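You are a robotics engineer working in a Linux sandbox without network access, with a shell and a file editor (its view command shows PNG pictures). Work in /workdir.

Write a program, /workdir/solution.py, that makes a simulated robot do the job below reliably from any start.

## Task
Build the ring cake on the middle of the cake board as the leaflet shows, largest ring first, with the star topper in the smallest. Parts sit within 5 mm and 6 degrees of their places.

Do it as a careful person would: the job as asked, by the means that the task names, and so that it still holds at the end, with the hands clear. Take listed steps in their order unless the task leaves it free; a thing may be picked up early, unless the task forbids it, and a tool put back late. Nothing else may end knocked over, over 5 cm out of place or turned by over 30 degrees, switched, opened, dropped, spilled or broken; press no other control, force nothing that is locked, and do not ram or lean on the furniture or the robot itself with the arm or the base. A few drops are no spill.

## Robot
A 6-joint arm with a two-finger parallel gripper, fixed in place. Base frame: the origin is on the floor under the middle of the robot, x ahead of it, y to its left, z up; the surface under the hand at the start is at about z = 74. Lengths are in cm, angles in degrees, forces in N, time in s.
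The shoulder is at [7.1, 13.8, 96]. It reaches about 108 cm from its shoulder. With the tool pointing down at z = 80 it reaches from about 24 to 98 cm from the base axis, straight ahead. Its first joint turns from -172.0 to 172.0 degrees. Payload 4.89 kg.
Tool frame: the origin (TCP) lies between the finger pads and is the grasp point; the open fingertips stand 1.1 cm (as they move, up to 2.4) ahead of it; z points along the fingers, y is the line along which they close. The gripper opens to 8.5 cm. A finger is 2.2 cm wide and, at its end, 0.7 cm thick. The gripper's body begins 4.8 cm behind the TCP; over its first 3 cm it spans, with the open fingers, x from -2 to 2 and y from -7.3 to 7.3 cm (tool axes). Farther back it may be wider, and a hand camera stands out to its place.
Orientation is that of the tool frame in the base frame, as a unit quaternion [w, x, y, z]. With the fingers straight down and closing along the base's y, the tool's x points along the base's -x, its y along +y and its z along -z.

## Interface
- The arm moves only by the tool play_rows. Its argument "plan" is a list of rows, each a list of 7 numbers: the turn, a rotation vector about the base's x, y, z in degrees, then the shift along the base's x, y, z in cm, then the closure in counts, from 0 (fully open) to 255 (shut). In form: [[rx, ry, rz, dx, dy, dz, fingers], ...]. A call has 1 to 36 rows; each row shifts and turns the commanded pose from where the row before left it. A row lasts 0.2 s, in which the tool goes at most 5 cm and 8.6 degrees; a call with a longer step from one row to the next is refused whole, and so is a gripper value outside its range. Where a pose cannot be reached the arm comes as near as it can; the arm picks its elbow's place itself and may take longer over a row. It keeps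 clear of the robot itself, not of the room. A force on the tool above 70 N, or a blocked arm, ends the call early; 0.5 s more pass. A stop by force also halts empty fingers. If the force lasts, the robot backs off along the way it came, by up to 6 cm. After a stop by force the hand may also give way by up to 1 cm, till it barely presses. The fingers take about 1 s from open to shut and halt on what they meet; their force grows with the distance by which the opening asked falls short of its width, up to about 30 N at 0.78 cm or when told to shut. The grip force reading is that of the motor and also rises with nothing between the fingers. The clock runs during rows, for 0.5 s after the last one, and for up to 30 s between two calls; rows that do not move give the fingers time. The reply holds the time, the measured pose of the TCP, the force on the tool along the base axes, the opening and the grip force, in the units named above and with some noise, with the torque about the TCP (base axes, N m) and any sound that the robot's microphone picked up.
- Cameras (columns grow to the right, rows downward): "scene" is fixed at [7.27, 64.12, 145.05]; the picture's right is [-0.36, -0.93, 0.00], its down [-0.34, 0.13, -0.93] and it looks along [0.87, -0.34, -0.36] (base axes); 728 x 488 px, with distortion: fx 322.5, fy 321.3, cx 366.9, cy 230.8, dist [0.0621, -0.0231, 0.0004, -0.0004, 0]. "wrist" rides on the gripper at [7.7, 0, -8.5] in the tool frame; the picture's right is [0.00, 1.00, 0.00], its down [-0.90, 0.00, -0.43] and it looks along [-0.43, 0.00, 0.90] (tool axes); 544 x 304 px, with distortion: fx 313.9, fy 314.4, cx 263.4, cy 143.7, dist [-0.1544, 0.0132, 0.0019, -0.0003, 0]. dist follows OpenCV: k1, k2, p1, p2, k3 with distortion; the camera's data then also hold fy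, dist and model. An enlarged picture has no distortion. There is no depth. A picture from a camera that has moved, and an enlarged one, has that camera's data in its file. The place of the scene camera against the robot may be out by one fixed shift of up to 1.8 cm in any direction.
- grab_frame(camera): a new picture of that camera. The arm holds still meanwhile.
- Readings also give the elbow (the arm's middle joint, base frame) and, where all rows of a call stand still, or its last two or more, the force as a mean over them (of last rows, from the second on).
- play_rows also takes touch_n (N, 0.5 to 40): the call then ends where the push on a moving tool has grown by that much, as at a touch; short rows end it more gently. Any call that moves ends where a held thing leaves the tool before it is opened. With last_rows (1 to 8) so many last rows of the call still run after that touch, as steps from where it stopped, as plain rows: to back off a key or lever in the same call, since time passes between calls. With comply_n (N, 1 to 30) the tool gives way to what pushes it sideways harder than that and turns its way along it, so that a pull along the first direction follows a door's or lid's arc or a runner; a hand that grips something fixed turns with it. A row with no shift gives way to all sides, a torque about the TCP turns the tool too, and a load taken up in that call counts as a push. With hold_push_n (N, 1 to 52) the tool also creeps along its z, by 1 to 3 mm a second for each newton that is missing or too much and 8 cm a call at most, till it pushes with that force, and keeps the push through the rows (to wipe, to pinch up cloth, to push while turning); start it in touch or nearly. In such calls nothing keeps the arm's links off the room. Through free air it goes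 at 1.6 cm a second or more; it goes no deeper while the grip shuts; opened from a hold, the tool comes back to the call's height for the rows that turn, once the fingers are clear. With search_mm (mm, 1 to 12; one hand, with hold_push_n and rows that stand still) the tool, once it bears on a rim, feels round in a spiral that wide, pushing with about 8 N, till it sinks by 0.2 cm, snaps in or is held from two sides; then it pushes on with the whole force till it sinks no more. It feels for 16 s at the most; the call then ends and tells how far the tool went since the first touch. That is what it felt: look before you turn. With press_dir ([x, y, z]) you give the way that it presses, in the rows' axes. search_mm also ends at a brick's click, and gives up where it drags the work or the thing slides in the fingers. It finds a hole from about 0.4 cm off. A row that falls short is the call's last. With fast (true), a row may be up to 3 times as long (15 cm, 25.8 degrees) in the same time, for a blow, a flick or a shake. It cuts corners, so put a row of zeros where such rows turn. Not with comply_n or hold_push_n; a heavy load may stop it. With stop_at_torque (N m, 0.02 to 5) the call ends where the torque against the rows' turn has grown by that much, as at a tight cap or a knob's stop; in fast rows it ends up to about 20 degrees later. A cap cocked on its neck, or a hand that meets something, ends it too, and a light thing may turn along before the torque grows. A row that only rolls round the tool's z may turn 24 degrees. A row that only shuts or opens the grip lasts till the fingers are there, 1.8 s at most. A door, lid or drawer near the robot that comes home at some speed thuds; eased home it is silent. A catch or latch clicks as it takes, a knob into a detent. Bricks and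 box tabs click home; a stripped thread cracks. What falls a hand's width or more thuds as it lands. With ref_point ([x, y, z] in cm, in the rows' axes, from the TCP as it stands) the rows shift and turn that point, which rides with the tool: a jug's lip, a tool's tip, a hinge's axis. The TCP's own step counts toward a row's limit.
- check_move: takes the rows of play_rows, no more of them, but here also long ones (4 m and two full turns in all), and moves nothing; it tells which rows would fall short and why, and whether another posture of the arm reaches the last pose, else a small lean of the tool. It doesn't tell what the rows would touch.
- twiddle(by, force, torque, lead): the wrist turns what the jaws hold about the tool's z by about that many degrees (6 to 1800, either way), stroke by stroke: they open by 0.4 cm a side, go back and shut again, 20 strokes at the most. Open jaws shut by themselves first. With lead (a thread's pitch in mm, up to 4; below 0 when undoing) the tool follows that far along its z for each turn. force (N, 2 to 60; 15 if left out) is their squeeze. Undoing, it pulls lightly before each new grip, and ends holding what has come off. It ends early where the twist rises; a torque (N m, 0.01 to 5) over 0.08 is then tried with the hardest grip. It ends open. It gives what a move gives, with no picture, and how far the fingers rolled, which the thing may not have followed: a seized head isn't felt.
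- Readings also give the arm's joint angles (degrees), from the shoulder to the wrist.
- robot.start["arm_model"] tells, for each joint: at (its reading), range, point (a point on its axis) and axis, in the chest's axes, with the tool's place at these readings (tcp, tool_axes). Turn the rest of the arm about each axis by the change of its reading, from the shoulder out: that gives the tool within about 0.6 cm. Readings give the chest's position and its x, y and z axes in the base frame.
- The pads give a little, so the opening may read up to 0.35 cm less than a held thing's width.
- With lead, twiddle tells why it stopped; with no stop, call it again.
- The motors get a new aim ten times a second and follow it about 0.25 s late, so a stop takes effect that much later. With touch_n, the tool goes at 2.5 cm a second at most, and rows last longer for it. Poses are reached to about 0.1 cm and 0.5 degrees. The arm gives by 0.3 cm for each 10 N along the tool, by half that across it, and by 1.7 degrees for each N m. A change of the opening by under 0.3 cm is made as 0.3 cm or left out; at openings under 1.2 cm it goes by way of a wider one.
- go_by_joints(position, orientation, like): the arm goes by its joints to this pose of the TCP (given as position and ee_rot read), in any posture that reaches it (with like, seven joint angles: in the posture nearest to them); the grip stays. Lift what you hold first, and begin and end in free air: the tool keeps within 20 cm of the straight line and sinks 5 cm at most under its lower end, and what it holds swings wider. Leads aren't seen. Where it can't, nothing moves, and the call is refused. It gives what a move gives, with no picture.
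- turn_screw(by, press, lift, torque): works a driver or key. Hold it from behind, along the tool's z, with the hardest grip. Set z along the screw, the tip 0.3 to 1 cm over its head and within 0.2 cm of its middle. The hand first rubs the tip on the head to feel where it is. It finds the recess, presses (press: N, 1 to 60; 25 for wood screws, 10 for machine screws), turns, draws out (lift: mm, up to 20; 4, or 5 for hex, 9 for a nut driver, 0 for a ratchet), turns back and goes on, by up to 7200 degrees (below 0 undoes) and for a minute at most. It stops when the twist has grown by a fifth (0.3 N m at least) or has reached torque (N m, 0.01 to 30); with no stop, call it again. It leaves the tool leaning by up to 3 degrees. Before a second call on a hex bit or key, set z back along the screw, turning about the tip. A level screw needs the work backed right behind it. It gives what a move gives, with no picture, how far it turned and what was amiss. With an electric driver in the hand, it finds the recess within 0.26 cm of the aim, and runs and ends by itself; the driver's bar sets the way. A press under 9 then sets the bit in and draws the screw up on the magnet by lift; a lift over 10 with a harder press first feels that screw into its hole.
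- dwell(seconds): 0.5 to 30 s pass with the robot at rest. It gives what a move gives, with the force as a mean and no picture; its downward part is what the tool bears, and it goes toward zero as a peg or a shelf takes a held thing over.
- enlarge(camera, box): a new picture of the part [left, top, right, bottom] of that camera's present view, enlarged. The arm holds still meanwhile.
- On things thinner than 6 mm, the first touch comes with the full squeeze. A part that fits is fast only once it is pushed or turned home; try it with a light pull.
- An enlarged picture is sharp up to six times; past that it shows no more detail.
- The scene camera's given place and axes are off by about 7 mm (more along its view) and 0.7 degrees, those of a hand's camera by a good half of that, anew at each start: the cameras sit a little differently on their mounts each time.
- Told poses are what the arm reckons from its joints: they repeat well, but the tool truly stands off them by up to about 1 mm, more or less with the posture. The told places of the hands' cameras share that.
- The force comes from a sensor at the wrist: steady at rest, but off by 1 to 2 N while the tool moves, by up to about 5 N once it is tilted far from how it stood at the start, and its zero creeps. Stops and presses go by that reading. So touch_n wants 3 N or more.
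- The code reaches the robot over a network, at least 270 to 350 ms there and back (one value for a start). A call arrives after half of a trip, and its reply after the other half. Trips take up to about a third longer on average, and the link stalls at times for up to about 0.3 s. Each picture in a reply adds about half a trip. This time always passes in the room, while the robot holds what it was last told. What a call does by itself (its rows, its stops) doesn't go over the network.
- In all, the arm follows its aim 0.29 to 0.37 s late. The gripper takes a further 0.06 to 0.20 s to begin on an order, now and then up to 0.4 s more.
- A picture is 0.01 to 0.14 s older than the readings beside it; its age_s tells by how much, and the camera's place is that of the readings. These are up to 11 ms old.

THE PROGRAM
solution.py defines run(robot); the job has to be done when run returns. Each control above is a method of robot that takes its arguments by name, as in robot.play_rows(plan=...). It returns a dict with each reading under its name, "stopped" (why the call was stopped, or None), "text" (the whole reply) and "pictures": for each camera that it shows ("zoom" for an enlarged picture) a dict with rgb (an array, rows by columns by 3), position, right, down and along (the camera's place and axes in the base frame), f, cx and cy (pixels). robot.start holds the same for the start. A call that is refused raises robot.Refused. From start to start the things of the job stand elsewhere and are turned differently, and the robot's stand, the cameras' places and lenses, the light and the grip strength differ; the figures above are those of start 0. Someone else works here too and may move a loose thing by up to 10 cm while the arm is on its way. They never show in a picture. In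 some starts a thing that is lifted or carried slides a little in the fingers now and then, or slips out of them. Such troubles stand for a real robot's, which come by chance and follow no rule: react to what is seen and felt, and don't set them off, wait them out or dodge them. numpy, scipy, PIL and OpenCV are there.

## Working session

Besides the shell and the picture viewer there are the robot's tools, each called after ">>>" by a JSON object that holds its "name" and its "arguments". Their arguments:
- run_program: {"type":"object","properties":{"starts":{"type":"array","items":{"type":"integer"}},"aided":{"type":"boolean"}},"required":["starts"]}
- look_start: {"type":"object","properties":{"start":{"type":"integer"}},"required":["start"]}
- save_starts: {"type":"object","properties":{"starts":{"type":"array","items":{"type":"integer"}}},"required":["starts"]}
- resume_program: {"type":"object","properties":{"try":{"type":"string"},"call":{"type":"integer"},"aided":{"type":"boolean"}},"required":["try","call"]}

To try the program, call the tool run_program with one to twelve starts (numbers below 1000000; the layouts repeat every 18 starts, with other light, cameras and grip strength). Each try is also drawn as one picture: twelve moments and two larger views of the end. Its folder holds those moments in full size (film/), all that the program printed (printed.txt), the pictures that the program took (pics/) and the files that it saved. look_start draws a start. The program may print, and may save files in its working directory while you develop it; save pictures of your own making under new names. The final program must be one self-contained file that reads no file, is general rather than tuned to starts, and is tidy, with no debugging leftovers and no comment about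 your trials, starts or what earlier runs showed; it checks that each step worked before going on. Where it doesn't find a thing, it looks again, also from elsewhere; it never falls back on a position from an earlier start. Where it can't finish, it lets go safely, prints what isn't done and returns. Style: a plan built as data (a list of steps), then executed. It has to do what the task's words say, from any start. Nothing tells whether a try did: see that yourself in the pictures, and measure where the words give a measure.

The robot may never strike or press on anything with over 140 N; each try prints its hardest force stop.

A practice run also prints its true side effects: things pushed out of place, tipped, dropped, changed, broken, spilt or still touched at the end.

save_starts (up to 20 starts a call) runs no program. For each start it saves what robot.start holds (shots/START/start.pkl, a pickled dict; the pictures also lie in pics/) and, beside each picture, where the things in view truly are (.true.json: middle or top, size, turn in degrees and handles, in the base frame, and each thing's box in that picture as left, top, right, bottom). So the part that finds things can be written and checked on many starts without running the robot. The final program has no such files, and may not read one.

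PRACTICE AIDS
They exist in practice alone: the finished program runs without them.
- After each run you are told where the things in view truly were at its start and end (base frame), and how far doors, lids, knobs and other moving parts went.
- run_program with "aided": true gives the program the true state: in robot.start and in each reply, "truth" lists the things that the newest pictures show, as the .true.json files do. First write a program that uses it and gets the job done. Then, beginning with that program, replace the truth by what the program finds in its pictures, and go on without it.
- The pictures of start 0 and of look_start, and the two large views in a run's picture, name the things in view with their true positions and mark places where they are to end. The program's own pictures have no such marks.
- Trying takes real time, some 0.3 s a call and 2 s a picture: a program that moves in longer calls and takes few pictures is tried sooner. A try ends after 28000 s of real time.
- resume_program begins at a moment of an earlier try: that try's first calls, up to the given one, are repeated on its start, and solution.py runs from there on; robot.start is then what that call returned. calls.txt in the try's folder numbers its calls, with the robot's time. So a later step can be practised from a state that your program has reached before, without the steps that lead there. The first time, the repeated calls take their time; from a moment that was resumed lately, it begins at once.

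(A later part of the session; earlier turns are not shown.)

>>> {"name": "run_program", "arguments": {"starts": [121,122,123,124,125,126,127,128,129,130,131,132]}}

```text
start 121: the program ran to its end; ended at 794 s after 438 calls; force stops 0; side effects: none; picture: runs/041_start121/film.png
truly, at the start (base frame, cm): cake board middle [71.4, -12.4, 74.6], turned -96.0 degrees; almond ring middle [74.5, 8.0, 74.7], turned -7.0 degrees; almond ring middle [75.7, -35.4, 74.7], turned 45.0 degrees; almond ring middle [58.0, -30.5, 74.7], turned 62.0 degrees; almond ring middle [60.7, 3.7, 74.7], turned 89.0 degrees; almond ring middle [53.0, -16.0, 74.7], turned 124.0 degrees; almond ring middle [60.3, 16.8, 74.7], turned 76.0 degrees; almond ring middle [49.4, -6.4, 74.7], turned -174.0 degrees; star topper middle [50.5, -44.0, 78.0], turned -74.0 degrees; red tape gun middle [65.4, 30.0, 76.9], turned 0.0 degrees; brown carton right bottom flap middle [54.8, 49.0, 74.4], turned to -0.0 degrees (shut 90.0, open 0.0); brown carton right wall middle [63.0, 49.0, 74.4], turned to 2.0 degrees (shut 90.0, open 0.0)
truly, at the end (base frame, cm): cake board middle [71.4, -12.4, 74.6], turned -96.0 degrees; almond ring middle [71.5, -12.4, 75.9], turned -8.0 degrees; almond ring middle [71.4, -12.4, 77.4], turned 45.0 degrees; almond ring middle [71.4, -12.4, 78.9], turned 62.0 degrees; almond ring middle [71.4, -12.3, 80.4], turned 90.0 degrees; almond ring middle [71.4, -12.4, 81.9], turned 125.0 degrees; almond ring middle [71.4, -12.4, 83.4], turned 75.0 degrees; almond ring middle [71.4, -12.4, 84.9], turned -168.0 degrees; star topper middle [71.4, -12.4, 88.5], turned -90.0 degrees; topper rest middle [64.5, -40.2, 74.8], turned 0.0 degrees
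truly, parts that move: brown carton right bottom flap turns from 90 (shut) to 0 (open) degrees: -0 at the start, -0 to -0 on the way, -0 at the end; brown carton right wall turns from 90 (shut) to 0 (open) degrees: 2 at the start, 2 to 2 on the way, 2 at the end; brown carton back wall turns from 90 (shut) to 0 (open) degrees: 178 at the start, 178 to 178 on the way, 178 at the end; brown carton back bottom flap turns from 90 (shut) to 0 (open) degrees: 0 at the start, 0 to 0 on the way, 0 at the end; brown carton back top flap turns from 90 (shut) to 0 (open) degrees: 0 at the start, 0 to 0 on the way, 0 at the end; brown carton right top flap turns from 90 (shut) to 0 (open) degrees: -0 at the start, -0 to -0 on the way, -0 at the end
The ring cake is built.

start 122: the program ran to its end; ended at 801 s after 432 calls; force stops 0; side effects: none; picture: runs/041_start122/film.png
truly, at the start (base frame, cm): cake board middle [71.1, -7.4, 74.6], turned -84.0 degrees; almond ring middle [75.3, 11.7, 74.7], turned 3.0 degrees; almond ring middle [73.5, -26.5, 74.7], turned 31.0 degrees; almond ring middle [58.0, -25.5, 74.7], turned 62.0 degrees; almond ring middle [58.0, 8.5, 74.7], turned 93.0 degrees; almond ring middle [54.4, -11.0, 74.7], turned 125.0 degrees; almond ring middle [52.6, 17.3, 74.7], turned 176.0 degrees; almond ring middle [53.0, -1.2, 74.7], turned -173.0 degrees; star topper middle [62.8, -43.9, 78.0], turned 120.0 degrees; topper rest middle [64.5, -35.2, 74.8], turned 0.0 degrees; leaflet middle [94.3, 0.3, 87.3], turned -90.0 degrees
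truly, at the end (base frame, cm): cake board middle [71.1, -7.4, 74.6], turned -84.0 degrees; almond ring middle [71.1, -7.5, 75.9], turned 1.0 degrees; almond ring middle [71.3, -7.4, 77.4], turned 31.0 degrees; almond ring middle [71.2, -7.3, 78.8], turned 62.0 degrees; almond ring middle [71.2, -7.3, 80.3], turned 92.0 degrees; almond ring middle [71.2, -7.3, 81.8], turned 126.0 degrees; almond ring middle [71.2, -7.3, 83.3], turned 177.0 degrees; almond ring middle [71.3, -7.4, 84.8], turned -173.0 degrees; star topper middle [71.3, -7.5, 88.4], turned 90.0 degrees; topper rest middle [64.5, -35.2, 74.8], turned 0.0 degrees
truly, parts that move: brown carton back top flap turns from 90 (shut) to 0 (open) degrees: 0 at the start, 0 to 0 on the way, 0 at the end; brown carton back wall turns from 90 (shut) to 0 (open) degrees: 178 at the start, 178 to 178 on the way, 178 at the end; brown carton back bottom flap turns from 90 (shut) to 0 (open) degrees: 0 at the start, 0 to 0 on the way, 0 at the end; brown carton right bottom flap turns from 90 (shut) to 0 (open) degrees: -0 at the start, -0 to -0 on the way, -0 at the end; brown carton right wall turns from 90 (shut) to 0 (open) degrees: 2 at the start, 2 to 2 on the way, 2 at the end; brown carton right top flap turns from 90 (shut) to 0 (open) degrees: -0 at the start, -0 to -0 on the way, -0 at the end
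The ring cake is built.

start 123: the program ran to its end; ended at 705 s after 381 calls; force stops 0; side effects: none; picture: runs/041_start123/film.png
truly, at the start (base frame, cm): cake board middle [85.1, -11.6, 74.6], turned -91.0 degrees; almond ring middle [89.9, 7.8, 74.7], turned -9.0 degrees; almond ring middle [90.4, -31.9, 74.7], turned 43.0 degrees; almond ring middle [70.9, -32.1, 74.7], turned 83.0 degrees; almond ring middle [73.0, 3.5, 74.7], turned 93.0 degrees; almond ring middle [67.8, -17.9, 74.7], turned 119.0 degrees; almond ring middle [76.2, 13.8, 74.7], turned 167.0 degrees; almond ring middle [69.0, -7.5, 74.7], turned 174.0 degrees; star topper middle [77.6, -46.0, 78.0], turned 7.0 degrees
truly, at the end (base frame, cm): cake board middle [85.1, -11.6, 74.6], turned -91.0 degrees; almond ring middle [85.3, -11.7, 75.9], turned -11.0 degrees; almond ring middle [85.2, -11.6, 77.4], turned 43.0 degrees; almond ring middle [85.1, -11.6, 78.9], turned 83.0 degrees; almond ring middle [85.2, -11.6, 80.4], turned 92.0 degrees; almond ring middle [85.3, -11.6, 81.9], turned 120.0 degrees; almond ring middle [85.4, -11.7, 83.4], turned 169.0 degrees; almond ring middle [85.2, -11.5, 84.9], turned 174.0 degrees; star topper middle [85.2, -11.4, 88.5], turned -90.0 degrees
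truly, parts that move: brown carton right bottom flap turns from 90 (shut) to 0 (open) degrees: -0 at the start, -0 to -0 on the way, -0 at the end; brown carton back wall turns from 90 (shut) to 0 (open) degrees: 178 at the start, 178 to 178 on the way, 178 at the end; brown carton back bottom flap turns from 90 (shut) to 0 (open) degrees: 0 at the start, 0 to 0 on the way, 0 at the end; brown carton back top flap turns from 90 (shut) to 0 (open) degrees: 0 at the start, 0 to 0 on the way, 0 at the end; brown carton right wall turns from 90 (shut) to 0 (open) degrees: 2 at the start, 2 to 2 on the way, 2 at the end; brown carton right top flap turns from 90 (shut) to 0 (open) degrees: -0 at the start, -0 to -0 on the way, -0 at the end
The ring cake is built.

start 124: the program ran to its end; ended at 892 s after 470 calls; force stops 0; side effects: none; picture: runs/041_start124/film.png
truly, at the start (base frame, cm): cake board middle [70.7, -12.3, 74.6], turned -90.0 degrees; almond ring middle [75.6, 7.8, 74.7], turned 6.0 degrees; almond ring middle [73.5, -31.4, 74.7], turned 24.0 degrees; almond ring middle [58.0, -30.5, 74.7], turned 62.0 degrees; almond ring middle [61.8, 2.9, 74.7], turned 86.0 degrees; almond ring middle [53.0, -16.0, 74.7], turned 124.0 degrees; almond ring middle [59.6, 17.3, 74.7], turned 147.0 degrees; almond ring middle [50.6, -1.4, 74.7], turned -153.0 degrees; star topper middle [68.5, -47.4, 78.0], turned -114.0 degrees; red tape gun middle [65.4, 30.0, 76.9], turned 0.0 degrees; brown carton right bottom flap middle [54.8, 49.0, 74.4], turned to -0.0 degrees (shut 90.0, open 0.0)
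truly, at the end (base frame, cm): cake board middle [70.7, -12.3, 74.6], turned -90.0 degrees; almond ring middle [70.7, -12.2, 75.9], turned 7.0 degrees; almond ring middle [70.8, -12.3, 77.4], turned 22.0 degrees; almond ring middle [70.7, -12.4, 78.9], turned 62.0 degrees; almond ring middle [70.7, -12.3, 80.4], turned 87.0 degrees; almond ring middle [70.8, -12.3, 81.9], turned 119.0 degrees; almond ring middle [70.8, -12.3, 83.4], turned 145.0 degrees; almond ring middle [70.8, -12.3, 84.9], turned -153.0 degrees; star topper middle [70.8, -12.3, 88.5], turned -90.0 degrees; topper rest middle [64.5, -40.2, 74.8], turned 0.0 degrees
truly, parts that move: brown carton right bottom flap turns from 90 (shut) to 0 (open) degrees: -0 at the start, -0 to -0 on the way, -0 at the end; brown carton right wall turns from 90 (shut) to 0 (open) degrees: 2 at the start, 2 to 2 on the way, 2 at the end; brown carton right top flap turns from 90 (shut) to 0 (open) degrees: -0 at the start, -0 to -0 on the way, -0 at the end; brown carton back wall turns from 90 (shut) to 0 (open) degrees: 178 at the start, 178 to 178 on the way, 178 at the end; brown carton back bottom flap turns from 90 (shut) to 0 (open) degrees: 0 at the start, 0 to 0 on the way, 0 at the end; brown carton back top flap turns from 90 (shut) to 0 (open) degrees: 0 at the start, 0 to 0 on the way, 0 at the end
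The ring cake is built.

start 125: the program ran to its end; ended at 665 s after 336 calls; force stops 0; side effects: none; picture: runs/041_start125/film.png
truly, at the start (base frame, cm): cake board middle [68.9, -7.0, 74.6], turned -88.0 degrees; almond ring middle [74.6, 12.2, 74.7], turned 5.0 degrees; almond ring middle [74.7, -26.0, 74.7], turned 35.0 degrees; almond ring middle [58.0, -25.5, 74.7], turned 62.0 degrees; almond ring middle [53.0, 9.9, 74.7], turned 75.0 degrees; almond ring middle [53.0, -11.0, 74.7], turned 124.0 degrees; almond ring middle [58.9, 21.3, 74.7], turned 16.0 degrees; almond ring middle [54.4, -1.2, 74.7], turned -169.0 degrees; star topper middle [72.0, -44.1, 78.0], turned -143.0 degrees; leaflet middle [96.8, -3.0, 87.3], turned -85.0 degrees; topper rest middle [64.5, -35.2, 74.8], turned 0.0 degrees
truly, at the end (base frame, cm): cake board middle [68.9, -7.0, 74.6], turned -88.0 degrees; almond ring middle [68.9, -7.1, 75.9], turned 5.0 degrees; almond ring middle [69.0, -7.0, 77.4], turned 35.0 degrees; almond ring middle [69.0, -6.9, 78.9], turned 62.0 degrees; almond ring middle [68.9, -7.0, 80.4], turned 76.0 degrees; almond ring middle [69.0, -7.0, 81.9], turned 123.0 degrees; almond ring middle [68.9, -6.8, 83.4], turned 13.0 degrees; almond ring middle [68.9, -7.0, 84.9], turned -169.0 degrees; star topper middle [68.9, -7.1, 88.5], turned -89.0 degrees
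truly, parts that move: brown carton right wall turns from 90 (shut) to 0 (open) degrees: 2 at the start, 2 to 2 on the way, 2 at the end; brown carton back top flap turns from 90 (shut) to 0 (open) degrees: 0 at the start, 0 to 0 on the way, 0 at the end; brown carton right bottom flap turns from 90 (shut) to 0 (open) degrees: -0 at the start, -0 to -0 on the way, -0 at the end; brown carton back wall turns from 90 (shut) to 0 (open) degrees: 178 at the start, 178 to 178 on the way, 178 at the end; brown carton back bottom flap turns from 90 (shut) to 0 (open) degrees: 0 at the start, 0 to 0 on the way, 0 at the end
The ring cake is built.

start 126: the program ran to its end; ended at 647 s after 332 calls; force stops 0; side effects: none; picture: runs/041_start126/film.png
truly, at the start (base frame, cm): cake board middle [75.0, -18.0, 74.6], turned -90.0 degrees; almond ring middle [80.9, 4.3, 74.7], turned -9.0 degrees; almond ring middle [79.7, -38.6, 74.7], turned 17.0 degrees; almond ring middle [63.0, -35.5, 74.7], turned 62.0 degrees; almond ring middle [63.0, -1.5, 74.7], turned 93.0 degrees; almond ring middle [58.9, -20.9, 74.7], turned 109.0 degrees; almond ring middle [67.6, 12.0, 74.7], turned 166.0 degrees; almond ring middle [61.1, -10.7, 74.7], turned -176.0 degrees; star topper middle [73.1, -53.5, 78.0], turned 98.0 degrees; topper rest middle [69.5, -45.2, 74.8], turned 0.0 degrees
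truly, at the end (base frame, cm): cake board middle [75.0, -18.0, 74.6], turned -90.0 degrees; almond ring middle [75.0, -18.0, 75.9], turned -8.0 degrees; almond ring middle [75.0, -18.0, 77.4], turned 17.0 degrees; almond ring middle [75.0, -18.0, 78.9], turned 62.0 degrees; almond ring middle [75.0, -18.0, 80.4], turned 92.0 degrees; almond ring middle [75.1, -17.9, 81.9], turned 108.0 degrees; almond ring middle [75.1, -17.8, 83.4], turned 167.0 degrees; almond ring middle [75.1, -18.1, 84.9], turned -177.0 degrees; star topper middle [75.1, -18.0, 88.5], turned 91.0 degrees; topper rest middle [69.5, -45.2, 74.8], turned 0.0 degrees
truly, parts that move: brown carton right bottom flap turns from 90 (shut) to 0 (open) degrees: -0 at the start, -0 to -0 on the way, -0 at the end; brown carton back wall turns from 90 (shut) to 0 (open) degrees: 178 at the start, 178 to 178 on the way, 178 at the end; brown carton back top flap turns from 90 (shut) to 0 (open) degrees: 0 at the start, 0 to 0 on the way, 0 at the end; brown carton back bottom flap turns from 90 (shut) to 0 (open) degrees: 0 at the start, 0 to 0 on the way, 0 at the end; brown carton right wall turns from 90 (shut) to 0 (open) degrees: 2 at the start, 2 to 2 on the way, 2 at the end
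The ring cake is built.

start 127: the program ran to its end; ended at 772 s after 393 calls; force stops 0; side effects: none; picture: runs/041_start127/film.png
truly, at the start (base frame, cm): cake board middle [90.0, -18.0, 74.6], turned -90.0 degrees; almond ring middle [99.0, 0.6, 74.7], turned 176.0 degrees; almond ring middle [94.8, -37.5, 74.7], turned 29.0 degrees; almond ring middle [77.0, -33.7, 74.7], turned 94.0 degrees; almond ring middle [82.4, -1.5, 74.7], turned 96.0 degrees; almond ring middle [75.1, -20.0, 74.7], turned 96.0 degrees; almond ring middle [87.3, 12.8, 74.7], turned 6.0 degrees; almond ring middle [70.9, -7.6, 74.7], turned -166.0 degrees; star topper middle [76.0, -47.5, 78.0], turned -157.0 degrees
truly, at the end (base frame, cm): cake board middle [90.0, -17.9, 74.6], turned -90.0 degrees; almond ring middle [90.1, -18.0, 75.9], turned 164.0 degrees; almond ring middle [90.1, -17.9, 77.4], turned 75.0 degrees; almond ring middle [90.0, -18.0, 78.9], turned 94.0 degrees; almond ring middle [90.1, -17.9, 80.4], turned 96.0 degrees; almond ring middle [90.1, -17.8, 81.9], turned 96.0 degrees; almond ring middle [90.1, -17.9, 83.4], turned 4.0 degrees; almond ring middle [90.1, -17.9, 84.9], turned -166.0 degrees; star topper middle [90.1, -17.8, 88.5], turned 90.0 degrees; topper rest middle [84.5, -45.2, 74.8], turned 0.0 degrees
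truly, parts that move: brown carton right bottom flap turns from 90 (shut) to 0 (open) degrees: -0 at the start, -0 to -0 on the way, -0 at the end; brown carton back top flap turns from 90 (shut) to 0 (open) degrees: 0 at the start, 0 to 0 on the way, 0 at the end; brown carton back wall turns from 90 (shut) to 0 (open) degrees: 178 at the start, 178 to 178 on the way, 178 at the end; brown carton back bottom flap turns from 90 (shut) to 0 (open) degrees: 0 at the start, 0 to 0 on the way, 0 at the end
The ring cake is built.

start 128: the program ran to its end; ended at 640 s after 338 calls; force stops 0; side effects: none; picture: runs/041_start128/film.png
truly, at the start (base frame, cm): cake board middle [85.0, -13.0, 74.6], turned -90.0 degrees; almond ring middle [92.8, 6.7, 74.7], turned -9.0 degrees; almond ring middle [90.2, -35.8, 74.7], turned 3.0 degrees; almond ring middle [73.0, -30.5, 74.7], turned 62.0 degrees; almond ring middle [76.4, 4.7, 74.7], turned 114.0 degrees; almond ring middle [68.0, -16.0, 74.7], turned 124.0 degrees; almond ring middle [71.5, 17.4, 74.7], turned -88.0 degrees; almond ring middle [65.2, -3.8, 74.7], turned 177.0 degrees; star topper middle [78.5, -47.5, 78.0], turned 168.0 degrees
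truly, at the end (base frame, cm): cake board middle [85.0, -13.0, 74.6], turned -90.0 degrees; almond ring middle [85.1, -13.1, 75.9], turned -10.0 degrees; almond ring middle [85.1, -13.0, 77.4], turned 4.0 degrees; almond ring middle [85.1, -13.1, 78.9], turned 61.0 degrees; almond ring middle [85.0, -13.0, 80.4], turned 114.0 degrees; almond ring middle [84.8, -13.2, 81.9], turned 124.0 degrees; almond ring middle [85.1, -13.0, 83.4], turned -90.0 degrees; almond ring middle [85.0, -13.1, 84.9], turned 177.0 degrees; star topper middle [85.1, -13.1, 88.5], turned 89.0 degrees; topper rest middle [79.5, -40.2, 74.8], turned 0.0 degrees
truly, parts that move: brown carton back bottom flap turns from 90 (shut) to 0 (open) degrees: 0 at the start, 0 to 0 on the way, 0 at the end; brown carton back wall turns from 90 (shut) to 0 (open) degrees: 178 at the start, 178 to 178 on the way, 178 at the end; brown carton back top flap turns from 90 (shut) to 0 (open) degrees: 0 at the start, 0 to 0 on the way, 0 at the end; brown carton right wall turns from 90 (shut) to 0 (open) degrees: 2 at the start, 2 to 2 on the way, 2 at the end
The ring cake is built.

start 129: the program ran to its end; ended at 646 s after 332 calls; force stops 0; side effects: none; picture: runs/041_start129/film.png
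truly, at the start (base frame, cm): cake board middle [40.3, -58.7, 74.6], turned -135.0 degrees; almond ring middle [61.4, -50.3, 74.7], turned -50.0 degrees; almond ring middle [31.5, -80.0, 74.7], turned -28.0 degrees; almond ring middle [19.0, -62.2, 74.7], turned 23.0 degrees; almond ring middle [44.8, -38.8, 74.7], turned 51.0 degrees; almond ring middle [26.2, -48.8, 74.7], turned 79.0 degrees; almond ring middle [53.5, -32.0, 74.7], turned 53.0 degrees; almond ring middle [32.4, -37.5, 74.7], turned 139.0 degrees; star topper middle [9.8, -77.7, 78.0], turned 178.0 degrees; topper rest middle [17.2, -74.0, 74.8], turned -45.0 degrees
truly, at the end (base frame, cm): cake board middle [40.3, -58.7, 74.6], turned -135.0 degrees; almond ring middle [40.5, -58.7, 75.9], turned -51.0 degrees; almond ring middle [40.4, -58.7, 77.4], turned -28.0 degrees; almond ring middle [40.4, -58.8, 78.9], turned 23.0 degrees; almond ring middle [40.5, -58.8, 80.4], turned 48.0 degrees; almond ring middle [40.4, -58.7, 81.9], turned 80.0 degrees; almond ring middle [40.5, -58.7, 83.4], turned 52.0 degrees; almond ring middle [40.4, -58.7, 84.9], turned 138.0 degrees; star topper middle [40.5, -58.7, 88.5], turned -135.0 degrees; topper rest middle [17.2, -74.0, 74.8], turned -45.0 degrees
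truly, parts that move: brown carton right bottom flap turns from 90 (shut) to 0 (open) degrees: -0 at the start, -0 to -0 on the way, -0 at the end; brown carton back wall turns from 90 (shut) to 0 (open) degrees: 178 at the start, 178 to 178 on the way, 178 at the end; brown carton back bottom flap turns from 90 (shut) to 0 (open) degrees: 0 at the start, 0 to 0 on the way, 0 at the end; brown carton back top flap turns from 90 (shut) to 0 (open) degrees: 0 at the start, 0 to 0 on the way, 0 at the end; brown carton right wall turns from 90 (shut) to 0 (open) degrees: 2 at the start, 2 to 2 on the way, 2 at the end; brown carton right top flap turns from 90 (shut) to 0 (open) degrees: -0 at the start, -0 to -0 on the way, -0 at the end
The ring cake is built.

start 130: the program ran to its end; ended at 712 s after 360 calls; force stops 0; side effects: none; picture: runs/041_start130/film.png
truly, at the start (base frame, cm): cake board middle [70.0, -8.0, 74.6], turned -90.0 degrees; almond ring middle [73.5, 12.7, 74.7], turned -7.0 degrees; almond ring middle [74.1, -27.7, 74.7], turned 33.0 degrees; almond ring middle [58.0, -25.5, 74.7], turned 62.0 degrees; almond ring middle [58.5, 10.6, 74.7], turned 93.0 degrees; almond ring middle [53.0, -11.0, 74.7], turned 124.0 degrees; almond ring middle [60.0, 22.2, 74.7], turned -172.0 degrees; almond ring middle [55.4, 0.2, 74.7], turned -144.0 degrees; star topper middle [67.1, -41.9, 78.0], turned -161.0 degrees; topper rest middle [64.5, -35.2, 74.8], turned 0.0 degrees
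truly, at the end (base frame, cm): cake board middle [66.9, -13.8, 74.6], turned -90.0 degrees; almond ring middle [67.0, -13.8, 75.9], turned -7.0 degrees; almond ring middle [66.9, -13.8, 77.4], turned 32.0 degrees; almond ring middle [66.9, -13.8, 78.9], turned 63.0 degrees; almond ring middle [66.9, -13.7, 80.4], turned 91.0 degrees; almond ring middle [67.0, -13.8, 81.9], turned 126.0 degrees; almond ring middle [67.0, -13.7, 83.4], turned -171.0 degrees; almond ring middle [67.1, -13.8, 84.9], turned -143.0 degrees; star topper middle [67.1, -13.7, 88.5], turned 90.0 degrees; topper rest middle [64.5, -35.2, 74.8], turned 0.0 degrees
truly, parts that move: brown carton back bottom flap turns from 90 (shut) to 0 (open) degrees: 0 at the start, 0 to 0 on the way, 0 at the end; brown carton back wall turns from 90 (shut) to 0 (open) degrees: 178 at the start, 178 to 178 on the way, 178 at the end; brown carton right wall turns from 90 (shut) to 0 (open) degrees: 2 at the start, 2 to 2 on the way, 2 at the end; brown carton right top flap turns from 90 (shut) to 0 (open) degrees: -0 at the start, -0 to -0 on the way, -0 at the end
The ring cake is built.

start 131: the program ran to its end; ended at 725 s after 391 calls; force stops 0; side effects: none; picture: runs/041_start131/film.png
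truly, at the start (base frame, cm): cake board middle [75.0, -18.0, 74.6], turned -90.0 degrees; almond ring middle [79.4, 2.8, 74.7], turned -8.0 degrees; almond ring middle [81.2, -36.4, 74.7], turned 40.0 degrees; almond ring middle [63.0, -35.5, 74.7], turned 62.0 degrees; almond ring middle [63.0, -1.5, 74.7], turned 93.0 degrees; almond ring middle [58.0, -21.0, 74.7], turned 124.0 degrees; almond ring middle [59.2, 9.2, 74.7], turned 136.0 degrees; almond ring middle [57.2, -11.2, 74.7], turned -167.0 degrees; star topper middle [69.3, -53.0, 78.0], turned 38.0 degrees; red tape gun middle [70.4, 25.0, 76.9], turned 0.0 degrees
truly, at the end (base frame, cm): cake board middle [75.0, -18.0, 74.6], turned -90.0 degrees; almond ring middle [75.1, -18.0, 75.9], turned -9.0 degrees; almond ring middle [75.1, -17.9, 77.4], turned 41.0 degrees; almond ring middle [75.1, -18.0, 78.9], turned 62.0 degrees; almond ring middle [75.0, -18.1, 80.4], turned 93.0 degrees; almond ring middle [75.0, -17.9, 81.9], turned 122.0 degrees; almond ring middle [75.1, -18.1, 83.4], turned 138.0 degrees; almond ring middle [75.0, -17.9, 84.9], turned -167.0 degrees; star topper middle [74.9, -17.8, 88.5], turned 86.0 degrees
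truly, parts that move: brown carton right bottom flap turns from 90 (shut) to 0 (open) degrees: -0 at the start, -0 to -0 on the way, -0 at the end; brown carton right wall turns from 90 (shut) to 0 (open) degrees: 2 at the start, 2 to 2 on the way, 2 at the end; brown carton back bottom flap turns from 90 (shut) to 0 (open) degrees: 0 at the start, 0 to 0 on the way, 0 at the end; brown carton back wall turns from 90 (shut) to 0 (open) degrees: 178 at the start, 178 to 178 on the way, 178 at the end; brown carton back top flap turns from 90 (shut) to 0 (open) degrees: 0 at the start, 0 to 0 on the way, 0 at the end
The ring cake is built.

start 132: the program ran to its end; ended at 1026 s after 536 calls; force stops 0; side effects: none; picture: runs/041_start132/film.png
truly, at the start (base frame, cm): cake board middle [79.1, -11.9, 74.6], turned -88.0 degrees; almond ring middle [83.8, 10.6, 74.7], turned 1.0 degrees; almond ring middle [83.5, -31.5, 74.7], turned 31.0 degrees; almond ring middle [68.0, -30.5, 74.7], turned 62.0 degrees; almond ring middle [65.4, 4.9, 74.7], turned 89.0 degrees; almond ring middle [63.0, -16.0, 74.7], turned 124.0 degrees; almond ring middle [65.0, 16.0, 74.7], turned 88.0 degrees; almond ring middle [65.5, -5.4, 74.7], turned -161.0 degrees; star topper middle [66.2, -45.6, 78.0], turned -71.0 degrees
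truly, at the end (base frame, cm): cake board middle [79.1, -11.9, 74.6], turned -88.0 degrees; almond ring middle [79.2, -11.9, 75.9], turned 0.0 degrees; almond ring middle [79.3, -11.9, 77.4], turned 30.0 degrees; almond ring middle [79.3, -12.0, 78.9], turned 51.0 degrees; almond ring middle [79.2, -11.9, 80.4], turned 91.0 degrees; almond ring middle [79.2, -11.9, 81.9], turned 126.0 degrees; almond ring middle [79.2, -11.8, 83.4], turned 89.0 degrees; almond ring middle [79.3, -11.9, 84.9], turned -161.0 degrees; star topper middle [79.4, -12.0, 88.5], turned -90.0 degrees
truly, parts that move: brown carton right wall turns from 90 (shut) to 0 (open) degrees: 2 at the start, 2 to 2 on the way, 2 at the end; brown carton right bottom flap turns from 90 (shut) to 0 (open) degrees: -0 at the start, -0 to -0 on the way, -0 at the end; brown carton right top flap turns from 90 (shut) to 0 (open) degrees: -0 at the start, -0 to -0 on the way, -0 at the end; brown carton back bottom flap turns from 90 (shut) to 0 (open) degrees: 0 at the start, 0 to 0 on the way, 0 at the end; brown carton back wall turns from 90 (shut) to 0 (open) degrees: 178 at the start, 178 to 178 on the way, 178 at the end; brown carton back top flap turns from 90 (shut) to 0 (open) degrees: 0 at the start, 0 to 0 on the way, 0 at the end
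The ring cake is built.
```

```bash
cd /workdir; cat > /tmp/e2.py <<'EOF'
import glob,cv2,numpy as np,re
ims=[]
for s in range(121,133):
    d=f'runs/041_start{s}'
    z=sorted(glob.glob(d+'/pics/*zoom*.png'))[-1]
    im=cv2.imread(z); im=cv2.resize(im,(400,280))[::-1,::-1].copy(); cv2.putText(im,str(s),(5,22),0,0.7,(0,255,255),2); ims.append(im)
    names=[l.split()[-1] for l in open(d+'/calls.txt') if re.match(r'\d+ ',l)]
    code=''.join({'play_rows':'p','grab_frame':'g','enlarge':'e'}.get(n,'?') for n in names)
    print(s,len(code),'surveys at calls',[m.start()+1 for m in re.finditer(r'(?:p{1,2}g(?!e)){6}p+ge',code)])
cv2.imwrite('pics/ends041.png',np.vstack([np.hstack(ims[i:i+4]) for i in range(0,12,4)]))
EOF
python /tmp/e2.py; head -3 runs/041_start121/calls.txt; cat runs/041_start121/printed.txt; ls runs/041_start121/film; cat runs/041_start121/pics/002_wrist.json | head -c 700
```

```text
121 438 surveys at calls [23, 329]
122 432 surveys at calls [23, 99, 151]
123 381 surveys at calls [23, 287]
124 470 surveys at calls [23, 87, 250, 343]
125 336 surveys at calls [23]
126 332 surveys at calls [23]
127 393 surveys at calls [23]
128 338 surveys at calls [23]
129 332 surveys at calls [23]
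130 360 surveys at calls [46]
131 391 surveys at calls [23, 172]
132 536 surveys at calls [23, 84, 138, 226, 406]
1 3.5 s play_rows
2 3.8 s grab_frame
3 6.5 s play_rows
The ring cake is built.
00_0s.png
01_36s.png
02_62s.png
03_109s.png
04_138s.png
05_199s.png
06_252s.png
07_352s.png
08_437s.png
09_603s.png
10_704s.png
11_794s.png
{"position": [58.11, -9.57, 114.73], "right": [0.1761, 0.9844, -0.0046], "down": [0.8906, -0.1574, 0.4266], "along": [0.4192, -0.0793, -0.9044], "f": 313.9, "cx": 263.4, "cy": 143.7, "fy": 314.4, "dist": [-0.1544, 0.0132, 0.0019, -0.0003, 0], "model": "radial", "age_s": 0.032}
```

View /workdir/pics/ends041.png

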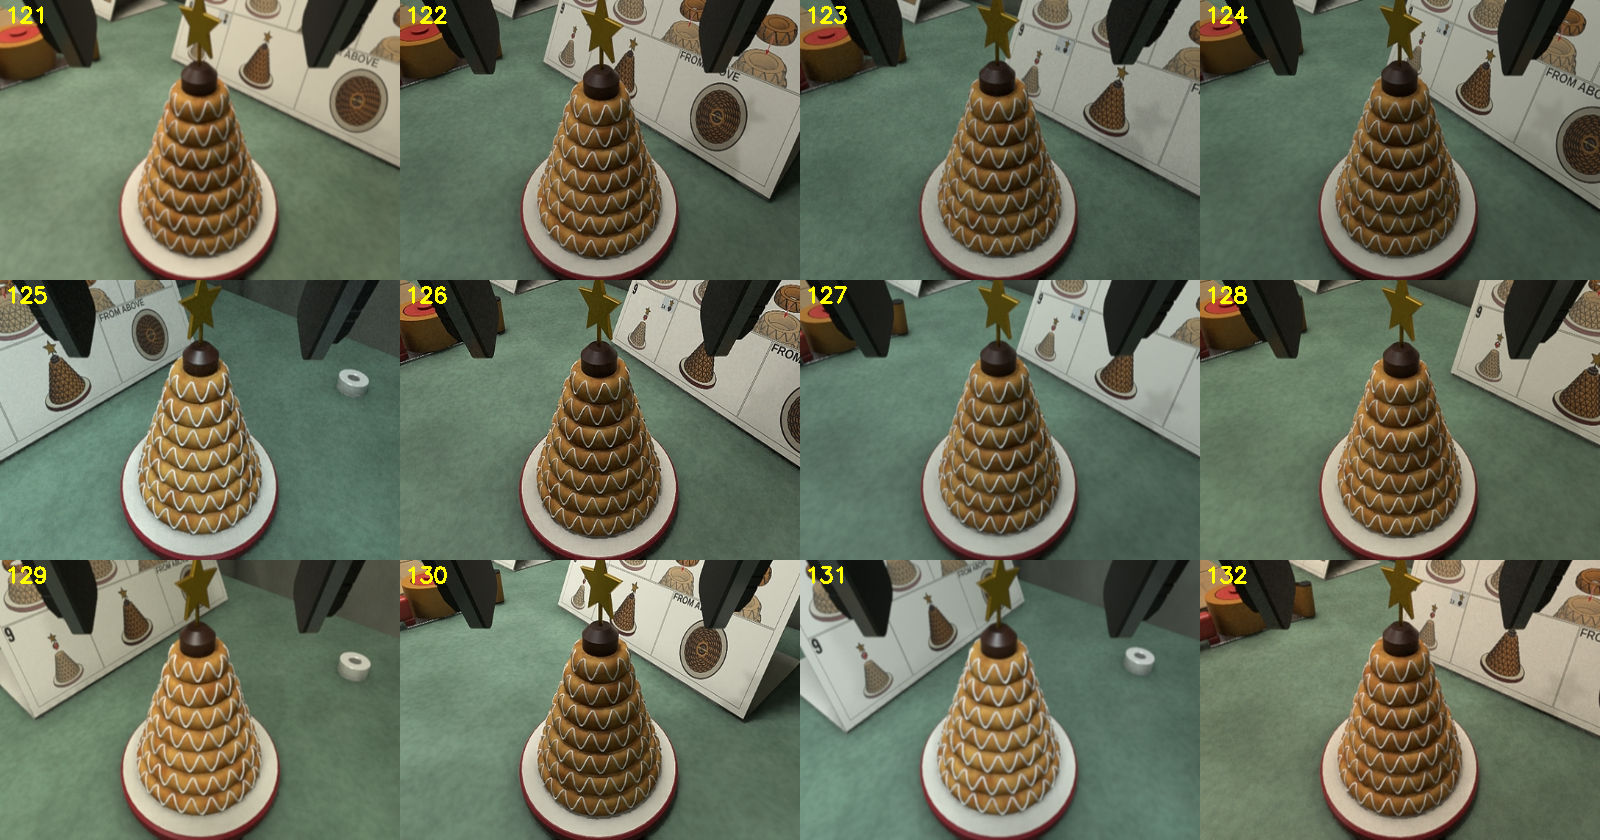

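```bash
cd /workdir && cmp solution.py dev/final_041.py && echo same && ls runs | grep 041 && ls runs/041_start122 && sed -n 80,104p runs/041_start122/calls.txt && cat runs/041_start122/printed.txt && ls runs/041_start122/pics | head -80
```

```text
same
041_start121
041_start122
041_start123
041_start124
041_start125
041_start126
041_start127
041_start128
041_start129
041_start130
041_start131
041_start132
calls.txt
film
film.png
pics
printed.txt
solution.py
80 159.2 s grab_frame
81 160.5 s play_rows
82 164.2 s play_rows
83 166.0 s play_rows
84 167.7 s play_rows
85 169.0 s play_rows
86 170.5 s play_rows
87 172.4 s play_rows
88 176.0 s play_rows
89 176.3 s grab_frame
90 176.8 s enlarge
91 181.1 s play_rows
92 181.4 s grab_frame
93 181.9 s enlarge
94 184.4 s play_rows
95 187.9 s play_rows
96 188.3 s grab_frame
97 190.0 s play_rows
98 193.9 s play_rows
99 195.8 s play_rows
100 200.1 s play_rows
101 200.4 s grab_frame
102 203.1 s play_rows
103 203.5 s grab_frame
104 206.4 s play_rows
The ring cake is built.
000_scene.json
000_scene.png
000_wrist.json
000_wrist.png
002_wrist.json
002_wrist.png
005_wrist.json
005_wrist.png
019_wrist.json
019_wrist.png
021_wrist.json
021_wrist.png
025_wrist.json
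025_wrist.png
027_wrist.json
027_wrist.png
030_wrist.json
030_wrist.png
032_wrist.json
032_wrist.png
035_wrist.json
035_wrist.png
037_wrist.json
037_wrist.png
040_wrist.json
040_wrist.png
042_wrist.json
042_wrist.png
045_wrist.json
045_wrist.png
049_wrist.json
049_wrist.png
051_zoom.json
051_zoom.png
053_wrist.json
053_wrist.png
054_zoom.json
054_zoom.png
057_wrist.json
057_wrist.png
058_zoom.json
058_zoom.png
063_wrist.json
063_wrist.png
067_wrist.json
067_wrist.png
101_wrist.json
101_wrist.png
103_wrist.json
103_wrist.png
114_wrist.json
114_wrist.png
115_zoom.json
115_zoom.png
117_wrist.json
117_wrist.png
118_zoom.json
118_zoom.png
122_wrist.json
122_wrist.png
128_wrist.json
128_wrist.png
130_wrist.json
130_wrist.png
132_wrist.json
132_wrist.png
134_wrist.json
134_wrist.png
137_wrist.json
137_wrist.png
139_wrist.json
139_wrist.png
143_wrist.json
143_wrist.png
144_zoom.json
144_zoom.png
146_wrist.json
146_wrist.png
147_zoom.json
147_zoom.png
```

```bash
cd /workdir && grep -n "^def \|^class \|^    def " solution.py | sed -n 1,200p
```

```text
46:class Mishap(Exception):
52:def unit(vectors):
56:def flat_length(vectors):
60:def wrap(angle):
64:def bearing(vector):
68:def about(axis, angle):
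72:def circle(count):
77:class Pose:
78:    def __init__(self, at=(0, 0, 0), turn=LEVEL):
81:    def __mul__(self, other):
84:    def inv(self):
87:    def apply(self, points):
90:    def shifted(self, shift):
93:    def backed(self, distance):
96:    def nudged(self, change, axes):
101:    def distance(self, other):
105:    def axis(self):
109:    def tilt(self):
113:    def yaw(self):
117:def fingertip_reach(opening):
122:def finger_boxes(opening):
129:def box_cloud(box, pitch):
134:def hand_cloud(opening):
140:def turned_cloud(profile):
145:def ring_cloud(radius):
149:def topper_cloud():
154:def star_pieces():
173:def disc(radius):
177:def sample(image, pixels, order=1):
181:class View:
184:    def __init__(self, picture, tool=None, opening=0.0, mount=np.zeros(6), white=(1.0, 1.0, 0.91)):
200:    def set_mount(self, mount):
205:    def set_white(self, white):
209:    def dough(self, near):
214:    def table(self):
217:    def gold(self):
220:    def chocolate(self):
223:    def pixels(self, points):
233:    def rays(self, pixels):
241:    def scale(self, point):
245:    def outline(self, score):
259:    def covered(self, clouds, margin):
271:class Chart:
274:    def __init__(self, middle, half, pitch=0.25):
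279:    def cells(self, points):
283:    def mosaic(self, views, images, z):
293:    def band(self, image, inner, outer):
300:    def peak(self, score, z):
305:def softened(gaps, scale):
311:def spot_board(views, chart, z, taken=0.0):
317:    def mean(image, radii):
326:def board_edge(view, middle, gate):
345:def board_gaps(view, rays, middle):
351:def fit_board(views, guess, gate=2.0):
364:def fit_mount(views, board):
368:    def residuals(q):
384:def ring_gaps(origin, rays, ring, size):
402:def fit_ring(views, size, others, guess, play, gate, squashed, stacked):
420:    def gaps(q, view, rays):
427:    def residuals(q):
448:def icing_patterns(views, size, middles):
460:def track_ring(views, size, middle, pattern):
468:def ring_is_gone(views, size, ring):
478:def spot_rings(views, chart, z, sizes):
500:def spot_topper(views, chart, z):
508:def fit_topper(views, guess, play, axes, gate):
523:    def gaps(q, view, pieces, scale, reaches, facings):
530:    def matched(q, edge, reach):
535:    def residuals(q):
553:def tumbles(tilts, rolls):
558:def ring_marks(views, size, place, known):
567:def topper_marks(views, place):
575:def spot_tumbled(views, marks, turns, chart, ground, reach):
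599:def table_front(views, chart, z, heading):
605:    def straightness(angle):
612:def clutter_heights(views, chart, z, known):
630:class Arm:
633:    def __init__(self, robot):
641:    def read(self, reply):
645:    def wrist(self, pose):
652:    def bulk(self, pose, cloud):
656:    def slack(self, pose):
660:    def within_reach(self, pose):
668:    def swing(self, pose):
672:    def strain(self, pose):
680:    def viewpoint(self, point, turn, slope, distance):
686:    def between(self, start, goal, pace, turning=7.0):
696:    def row(self, turn=(0, 0, 0), shift=(0, 0, 0)):
699:    def play(self, rows, **guard):
712:    def follow(self, path, pace=3.0, **guard):
726:    def shift(self, shift, pace=1.0):
729:    def feel(self, shift, pace=0.12):
733:    def set_opening(self, opening):
741:    def pinch(self, width, force):
759:    def ease_off(self):
765:    def clamp(self):
769:    def holds(self):
799:def ring_grips(size, roughly):
812:def star_grips():
819:def body_grips(leans):
828:def turned_round(middle):
832:def stand_off(part):
837:class Baker:
840:    def __init__(self, robot):
856:    def table(self):
859:    def place(self, part):
863:    def last_seen(self, part):
866:    def fallen(self, part):
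869:    def seats(self, part):
879:    def parking(self, part):
892:    def on_cake(self, part):
895:    def in_stack(self, part):
898:    def seated(self, part):
907:    def blocker(self, part):
916:    def clouds(self, without=None):
919:    def ground(self, margin, without=None, bare=False):
926:    def miss(self, part):
933:    def look(self, near=None, half=0.0):
945:    def tour(self, viewpoints):
952:    def views_round(self, point, turns, slope, distance, half):
961:    def locate_board(self, views, reach=14):
974:    def check_board(self, view):
981:    def fit(self, part, views, guess, play, gate=0.8):
988:    def measure(self, part, views, guesses, gate=0.8):
999:    def measure_tumbled(self, part, views, place):
1010:    def search(self, part, place, turn):
1029:    def inspect_cake(self):
1062:    def measure_held(self):
1091:    def travel(self, goal, exact=True):
1117:    def crowding(self, opening, without, brushing=np.inf):
1134:    def grips(self, part, roughly):
1140:    def choose_grip(self, part, seats, roughly=False):
1158:    def choose_seat(self, seats):
1171:    def tool_for(self, seat, above=0.0):
1176:    def check_hold(self):
1180:    def check_part(self, part, leeway):
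1191:    def take(self, part, grip, height):
1216:    def bring_near(self, part):
1224:    def lower(self, seat, above):
1240:    def release(self, seat):
1247:    def park(self):
1255:    def set_aside(self, part):
1266:    def put_on_cake(self, part, grip):
1284:    def let_go(self):
1296:    def put_down_here(self):
1301:    def give_up(self):
1309:    def board_sightings(self):
1319:    def find_board(self):
1337:    def calibrate(self):
1358:    def survey(self):
1382:    def map_clutter(self, views):
1385:    def build(self, last):
1403:    def withdraw(self):
1407:    def look_afresh(self):
1424:def attempt(baker, step, arguments):
1438:def run(robot):
```

```bash
cd /workdir && cmp solution.py dev/final_041.py && echo same && sed -n 1171,1446p solution.py
```

```text
same
    def tool_for(self, seat, above=0.0):
        return (seat * self.held[1].inv()).shifted(above * UP)

    # ------------------------------------------------------------ handling a part

    def check_hold(self):
        if not self.arm.holds():
            raise Mishap("the part slipped out of the fingers")

    def check_part(self, part, leeway):
        """Makes sure that a part that rests level on the table is still where it was; a steep view also refines its place."""
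        thing, steep = self.things[part], self.arm.pose.tilt < STEEP_LOOK
        if self.on_cake(part) or thing.tilt > 10:
            return
        pose, seen = self.fit(part, [self.look()], thing, RESTING)
        if seen < (0.4 if part == TOPPER else 0.3) or pose.distance(thing) > (leeway if steep else 0.8):
            raise Mishap("the part is not where it was")
        if steep:
            self.things[part] = pose

    def take(self, part, grip, height):
        """Grips a part and lifts it by that height."""
        arm = self.arm
        self.takes += 1
        arm.set_opening(grip.opening)
        self.travel((self.things[part] * grip.tool).backed(stand_off(part)))
        self.check_part(part, 0.8)
        grasp = self.things[part] * grip.tool
        arm.follow([grasp.backed(stand_off(part))])
        if arm.feel(grasp.at - arm.pose.at, 0.2) and arm.pose.distance(grasp) > 0.25:
            self.failed_grasps.append(grasp)
            raise Mishap("a finger touched something on its way in")
        self.check_part(part, 0.35)
        if grip.force:
            arm.pinch(grip.width, grip.force)
        else:
            arm.clamp()
        self.check_hold()
        in_hand = arm.pose.inv() * self.things[part]
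        self.miss(part)
        in_hand.at[1] = grip.tool.inv().at[1]
        self.held = part, in_hand
        arm.shift(height * UP, 0.6)
        self.check_hold()

    def bring_near(self, part):
        """Carries the held part low to the side of the board, turned as it is to sit, and looks at it there."""
        middle = (self.arm.pose * self.held[1]).at
        beside = self.board + (10.5 + SPANS[part]) * unit((middle - self.board) * (1, 1, 0))
        self.travel(self.tool_for(Pose((*beside[:2], middle[2]), self.choose_seat(self.seats(part)).turn)), exact=False)
        if not self.measure_held():
            raise Mishap("the part is not to be seen in the fingers")

    def lower(self, seat, above):
        """Lowers the held part onto a seat without pressing, and with the fingertips clear; tells whether it got down."""
        arm, tool = self.arm, self.tool_for(seat)
        corners = [corner for box in finger_boxes(arm.opening) for corner in itertools.product(*box)]
        tips = tool.apply(corners)[:, 2].min() - (seat.at[2] - HALF_HEIGHTS[self.held[0]])
        tool = tool.shifted(max(0.03, TIP_GAP - tips) * UP)
        for _ in range(2):
            if arm.pose.distance(tool.shifted(above * UP)) > 0.07:
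                arm.follow([tool.shifted(above * UP)], 1.0)
        self.check_hold()
        for _ in range(2):
            arm.feel((tool.at[2] - arm.pose.at[2]) * UP, 0.1)
            if arm.pose.at[2] < tool.at[2] + 0.3:
                return True
        return False

    def release(self, seat):
        part, self.held = self.held[0], None
        self.things[part] = seat
        self.arm.ease_off()
        self.arm.set_opening(self.arm.opening + (2.5 if part == TOPPER else 0.8))
        self.arm.shift(-stand_off(part) * self.arm.pose.axis)

    def park(self):
        """Sets the held part down on the table."""
        seat = self.choose_seat(self.parking(self.held[0]))
        self.travel(self.tool_for(seat, 3.0))
        self.measure_held()
        self.lower(seat, 3.0)
        self.release(seat)

    def set_aside(self, part):
        """Moves a part to a free spot; if it is hemmed in on the cake, the last part there that can be gripped goes first."""
        neighbours = sorted(filter(self.on_cake, self.things), reverse=True) if self.on_cake(part) else []
        for each in (part, *neighbours):
            if grip := self.choose_grip(each, self.parking(each), roughly=True):
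                self.take(each, grip, 2.5)
                self.park()
                self.survey()
                return
        raise Mishap("there is no room or reach for the hand")

    def put_on_cake(self, part, grip):
        """Moves a part into its place, from the table or from where it sits amiss."""
        above = PEG_LENGTH + 1.8 if part == TOPPER else 1.3
        nearly = self.in_stack(part)
        self.take(part, grip, above if nearly else 2.5)
        if not nearly and not self.fallen(part):
            self.bring_near(part)
        seat = self.choose_seat(self.seats(part))
        self.travel(self.tool_for(seat, above))
        self.check_board(self.look())
        if part == TOPPER and not self.measure_held():
            raise Mishap("the topper is not to be seen in the fingers")
        if not self.lower(seat, above) and part == TOPPER:
            raise Mishap("the peg does not go into the ring")
        self.release(seat)
        self.seatings[part] += 1
        self.inspect_cake()

    def let_go(self):
        """Sets down what is still held, and lifts the open hand clear."""
        arm = self.arm
        if self.held and arm.holds():
            self.park()
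        elif self.held:
            self.traces[self.held[0]], self.held = arm.pose * self.held[1], None
            arm.set_opening(arm.opening + 1.0)
        arm.shift(-2.0 * arm.pose.axis)
        self.travel(Pose((*arm.pose.at[:2], self.table + 32), about("z", arm.pose.yaw) * DOWN), exact=False)
        arm.set_opening(FULL_OPENING)

    def put_down_here(self):
        if self.held:
            self.arm.feel((self.table + 3 - self.arm.pose.at[2]) * UP)
            self.release(self.arm.pose * self.held[1])

    def give_up(self):
        """Lets go safely: a part that can't be set aside is lowered until it touches something."""
        for step in (self.let_go, self.put_down_here, self.let_go):
            with contextlib.suppress(Mishap, self.robot.Refused):
                step()

    # ------------------------------------------------------------ the steps

    def board_sightings(self):
        """Rough places of the board: from the scene camera, then from a sweep with the wrist camera."""
        z, shoulder = TABLE_GUESS + BOARD_HEIGHT, self.arm.shoulder
        chart = Chart(shoulder, 110, 0.5)
        yield spot_board([View(self.robot.start["pictures"]["scene"])], chart, z)
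        for angle, radius in itertools.product(SEARCH_BEARINGS, (45, 68)):
            self.travel(Pose((*shoulder[:2], z), about("z", angle)) * Pose((radius, 0, 34), DOWN), exact=False)
            yield spot_board([self.look()], chart, z)
            yield spot_board([View(self.robot.grab_frame(camera="scene")["pictures"]["scene"])], chart, z)

    def find_board(self):
        for rough in self.board_sightings():
            if rough is None:
                continue
            self.board, self.heading = rough, bearing(rough - self.arm.shoulder)
            view, = self.tour([(-6, 0, 31, 0)])
            middle = spot_board([view], Chart(rough, 25), rough[2])
            if middle is not None:
                around = view.pixels(middle + 10 * circle(90))
                around = around[sample(view.clear, around, 0) > 0]
                self.white = np.median([sample(plane, around) for plane in np.moveaxis(view.colour, 2, 0)], axis=1) * WHITE_OVER_TABLE
                view.set_white(self.white)
                self.board = middle
                if self.locate_board([view]):
                    return
        self.board = None
        raise Mishap("no cake board is to be seen")

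    def calibrate(self):
        """Feels the board's height, and works out how the wrist camera sits."""
        arm, tip = self.arm, fingertip_reach(0.0)
        if not self.locate_board(self.tour([(-4, 0, 20, 0)])):
            self.find_board()
        touched = self.board
        arm.set_opening(0.0)
        self.travel(Pose(self.board + (tip + 2.5) * UP, arm.pose.turn), exact=False)
        for depth in (5.0, 1.0):
            if not arm.feel(-depth * UP, depth / 30):
                raise Mishap("the board was not felt")
            self.board = np.r_[self.board[:2], arm.pose.at[2] - tip + 0.04]
            arm.shift(0.5 * UP)
        arm.shift(3 * UP)
        arm.set_opening(FULL_OPENING)
        views = self.tour(MOUNT_VIEWS)
        mount = fit_mount(views, self.board)
        if mount is None or not self.locate_board(views) or flat_length(self.board - touched) > 4:
            raise Mishap("the board was not seen to stay in place")
        self.mount = mount

    def survey(self):
        """Finds the board, the parts and all that is in the way, from new viewpoints each time."""
        shift = next(self.survey_shifts)
        views = self.tour(np.add(SURVEY_VIEWS, shift))
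        if not self.locate_board(views, 25):
            raise Mishap("the cake board is not to be seen")
        self.chart = chart = Chart(self.board, 56)
        self.heading = table_front(views, chart, self.table, bearing(self.board - self.arm.shoulder))
        for part in [part for part in self.things if not self.in_stack(part)]:
            self.miss(part)
        hints = [(TOPPER, spot_topper(views, chart, self.table + HALF_HEIGHTS[TOPPER]))]
        for size, guess in spot_rings(views, chart, self.table + RING_HEIGHT / 2, set(range(TOPPER)) - set(self.things)).items():
            ring, seen = self.measure(size, views, [guess])
            if seen >= 0.2 and ring.tilt < 2:
                self.things[size] = ring
            hints.append((size, guess.at))
        self.map_clutter(views)
        hints += [(part, pose.at) for part, pose in self.traces.items()]
        for part, place in sorted(hints, key=lambda hint: -hint[0]):
            if part not in self.things and place is not None:
                self.search(part, place, shift[3])
        self.inspect_cake()
        self.map_clutter(views)

    def map_clutter(self, views):
        self.clutter = clutter_heights(views, self.chart, self.table, self.clouds() + [self.board + BOARD_CLOUD])

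    def build(self, last):
        """Brings the parts up to this one into their places, lowest first.

        What is in the way is set aside, as is a ring that leans, or a part that can't go to its place in one grip.
        """
        while amiss := [part for part in range(last + 1) if not self.seated(part)]:
            part, blocker = amiss[0], self.blocker(amiss[0])
            if self.takes >= MOST_TAKES:
                raise Mishap("the parts do not stay in their places")
            if blocker is not None:
                self.set_aside(blocker)
            elif part not in self.things:
                raise Mishap("the part is not to be seen")
            elif (part == TOPPER or self.things[part].tilt <= 10) and (grip := self.choose_grip(part, self.seats(part))):
                self.put_on_cake(part, grip)
            else:
                self.set_aside(part)

    def withdraw(self):
        self.build(TOPPER)
        self.check_board(*self.tour([(-22, 0, 31, 0)]))

    def look_afresh(self):
        self.let_go()
        if self.clutter is not None:
            self.survey()


PLAN = [
    ("find the cake board", Baker.find_board, ()),
    ("feel the board and calibrate the camera", Baker.calibrate, ()),
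    ("find the rings and the topper", Baker.survey, ()),
    *[(f"stack ring {size + 1}", Baker.build, (size,)) for size in range(TOPPER)],
    ("set the star topper", Baker.build, (TOPPER,)),
    ("take the hand away", Baker.withdraw, ()),
]
TRIES = 10


def attempt(baker, step, arguments):
    """Tries a step, looking afresh after each mishap; tells what stopped it, or None if it is done."""
    trouble = None
    for _ in range(TRIES):
        try:
            if trouble:
                baker.look_afresh()
            step(baker, *arguments)
            return None
        except (Mishap, baker.robot.Refused) as mishap:
            trouble = mishap
    return trouble


def run(robot):
    baker = Baker(robot)
    for index, (name, step, arguments) in enumerate(PLAN):
        trouble = attempt(baker, step, arguments)
        if trouble:
            baker.give_up()
            print(f"Could not {name}: {trouble}. Not done: {'; '.join(entry[0] for entry in PLAN[index:])}.")
            return
    print("The ring cake is built.")
```

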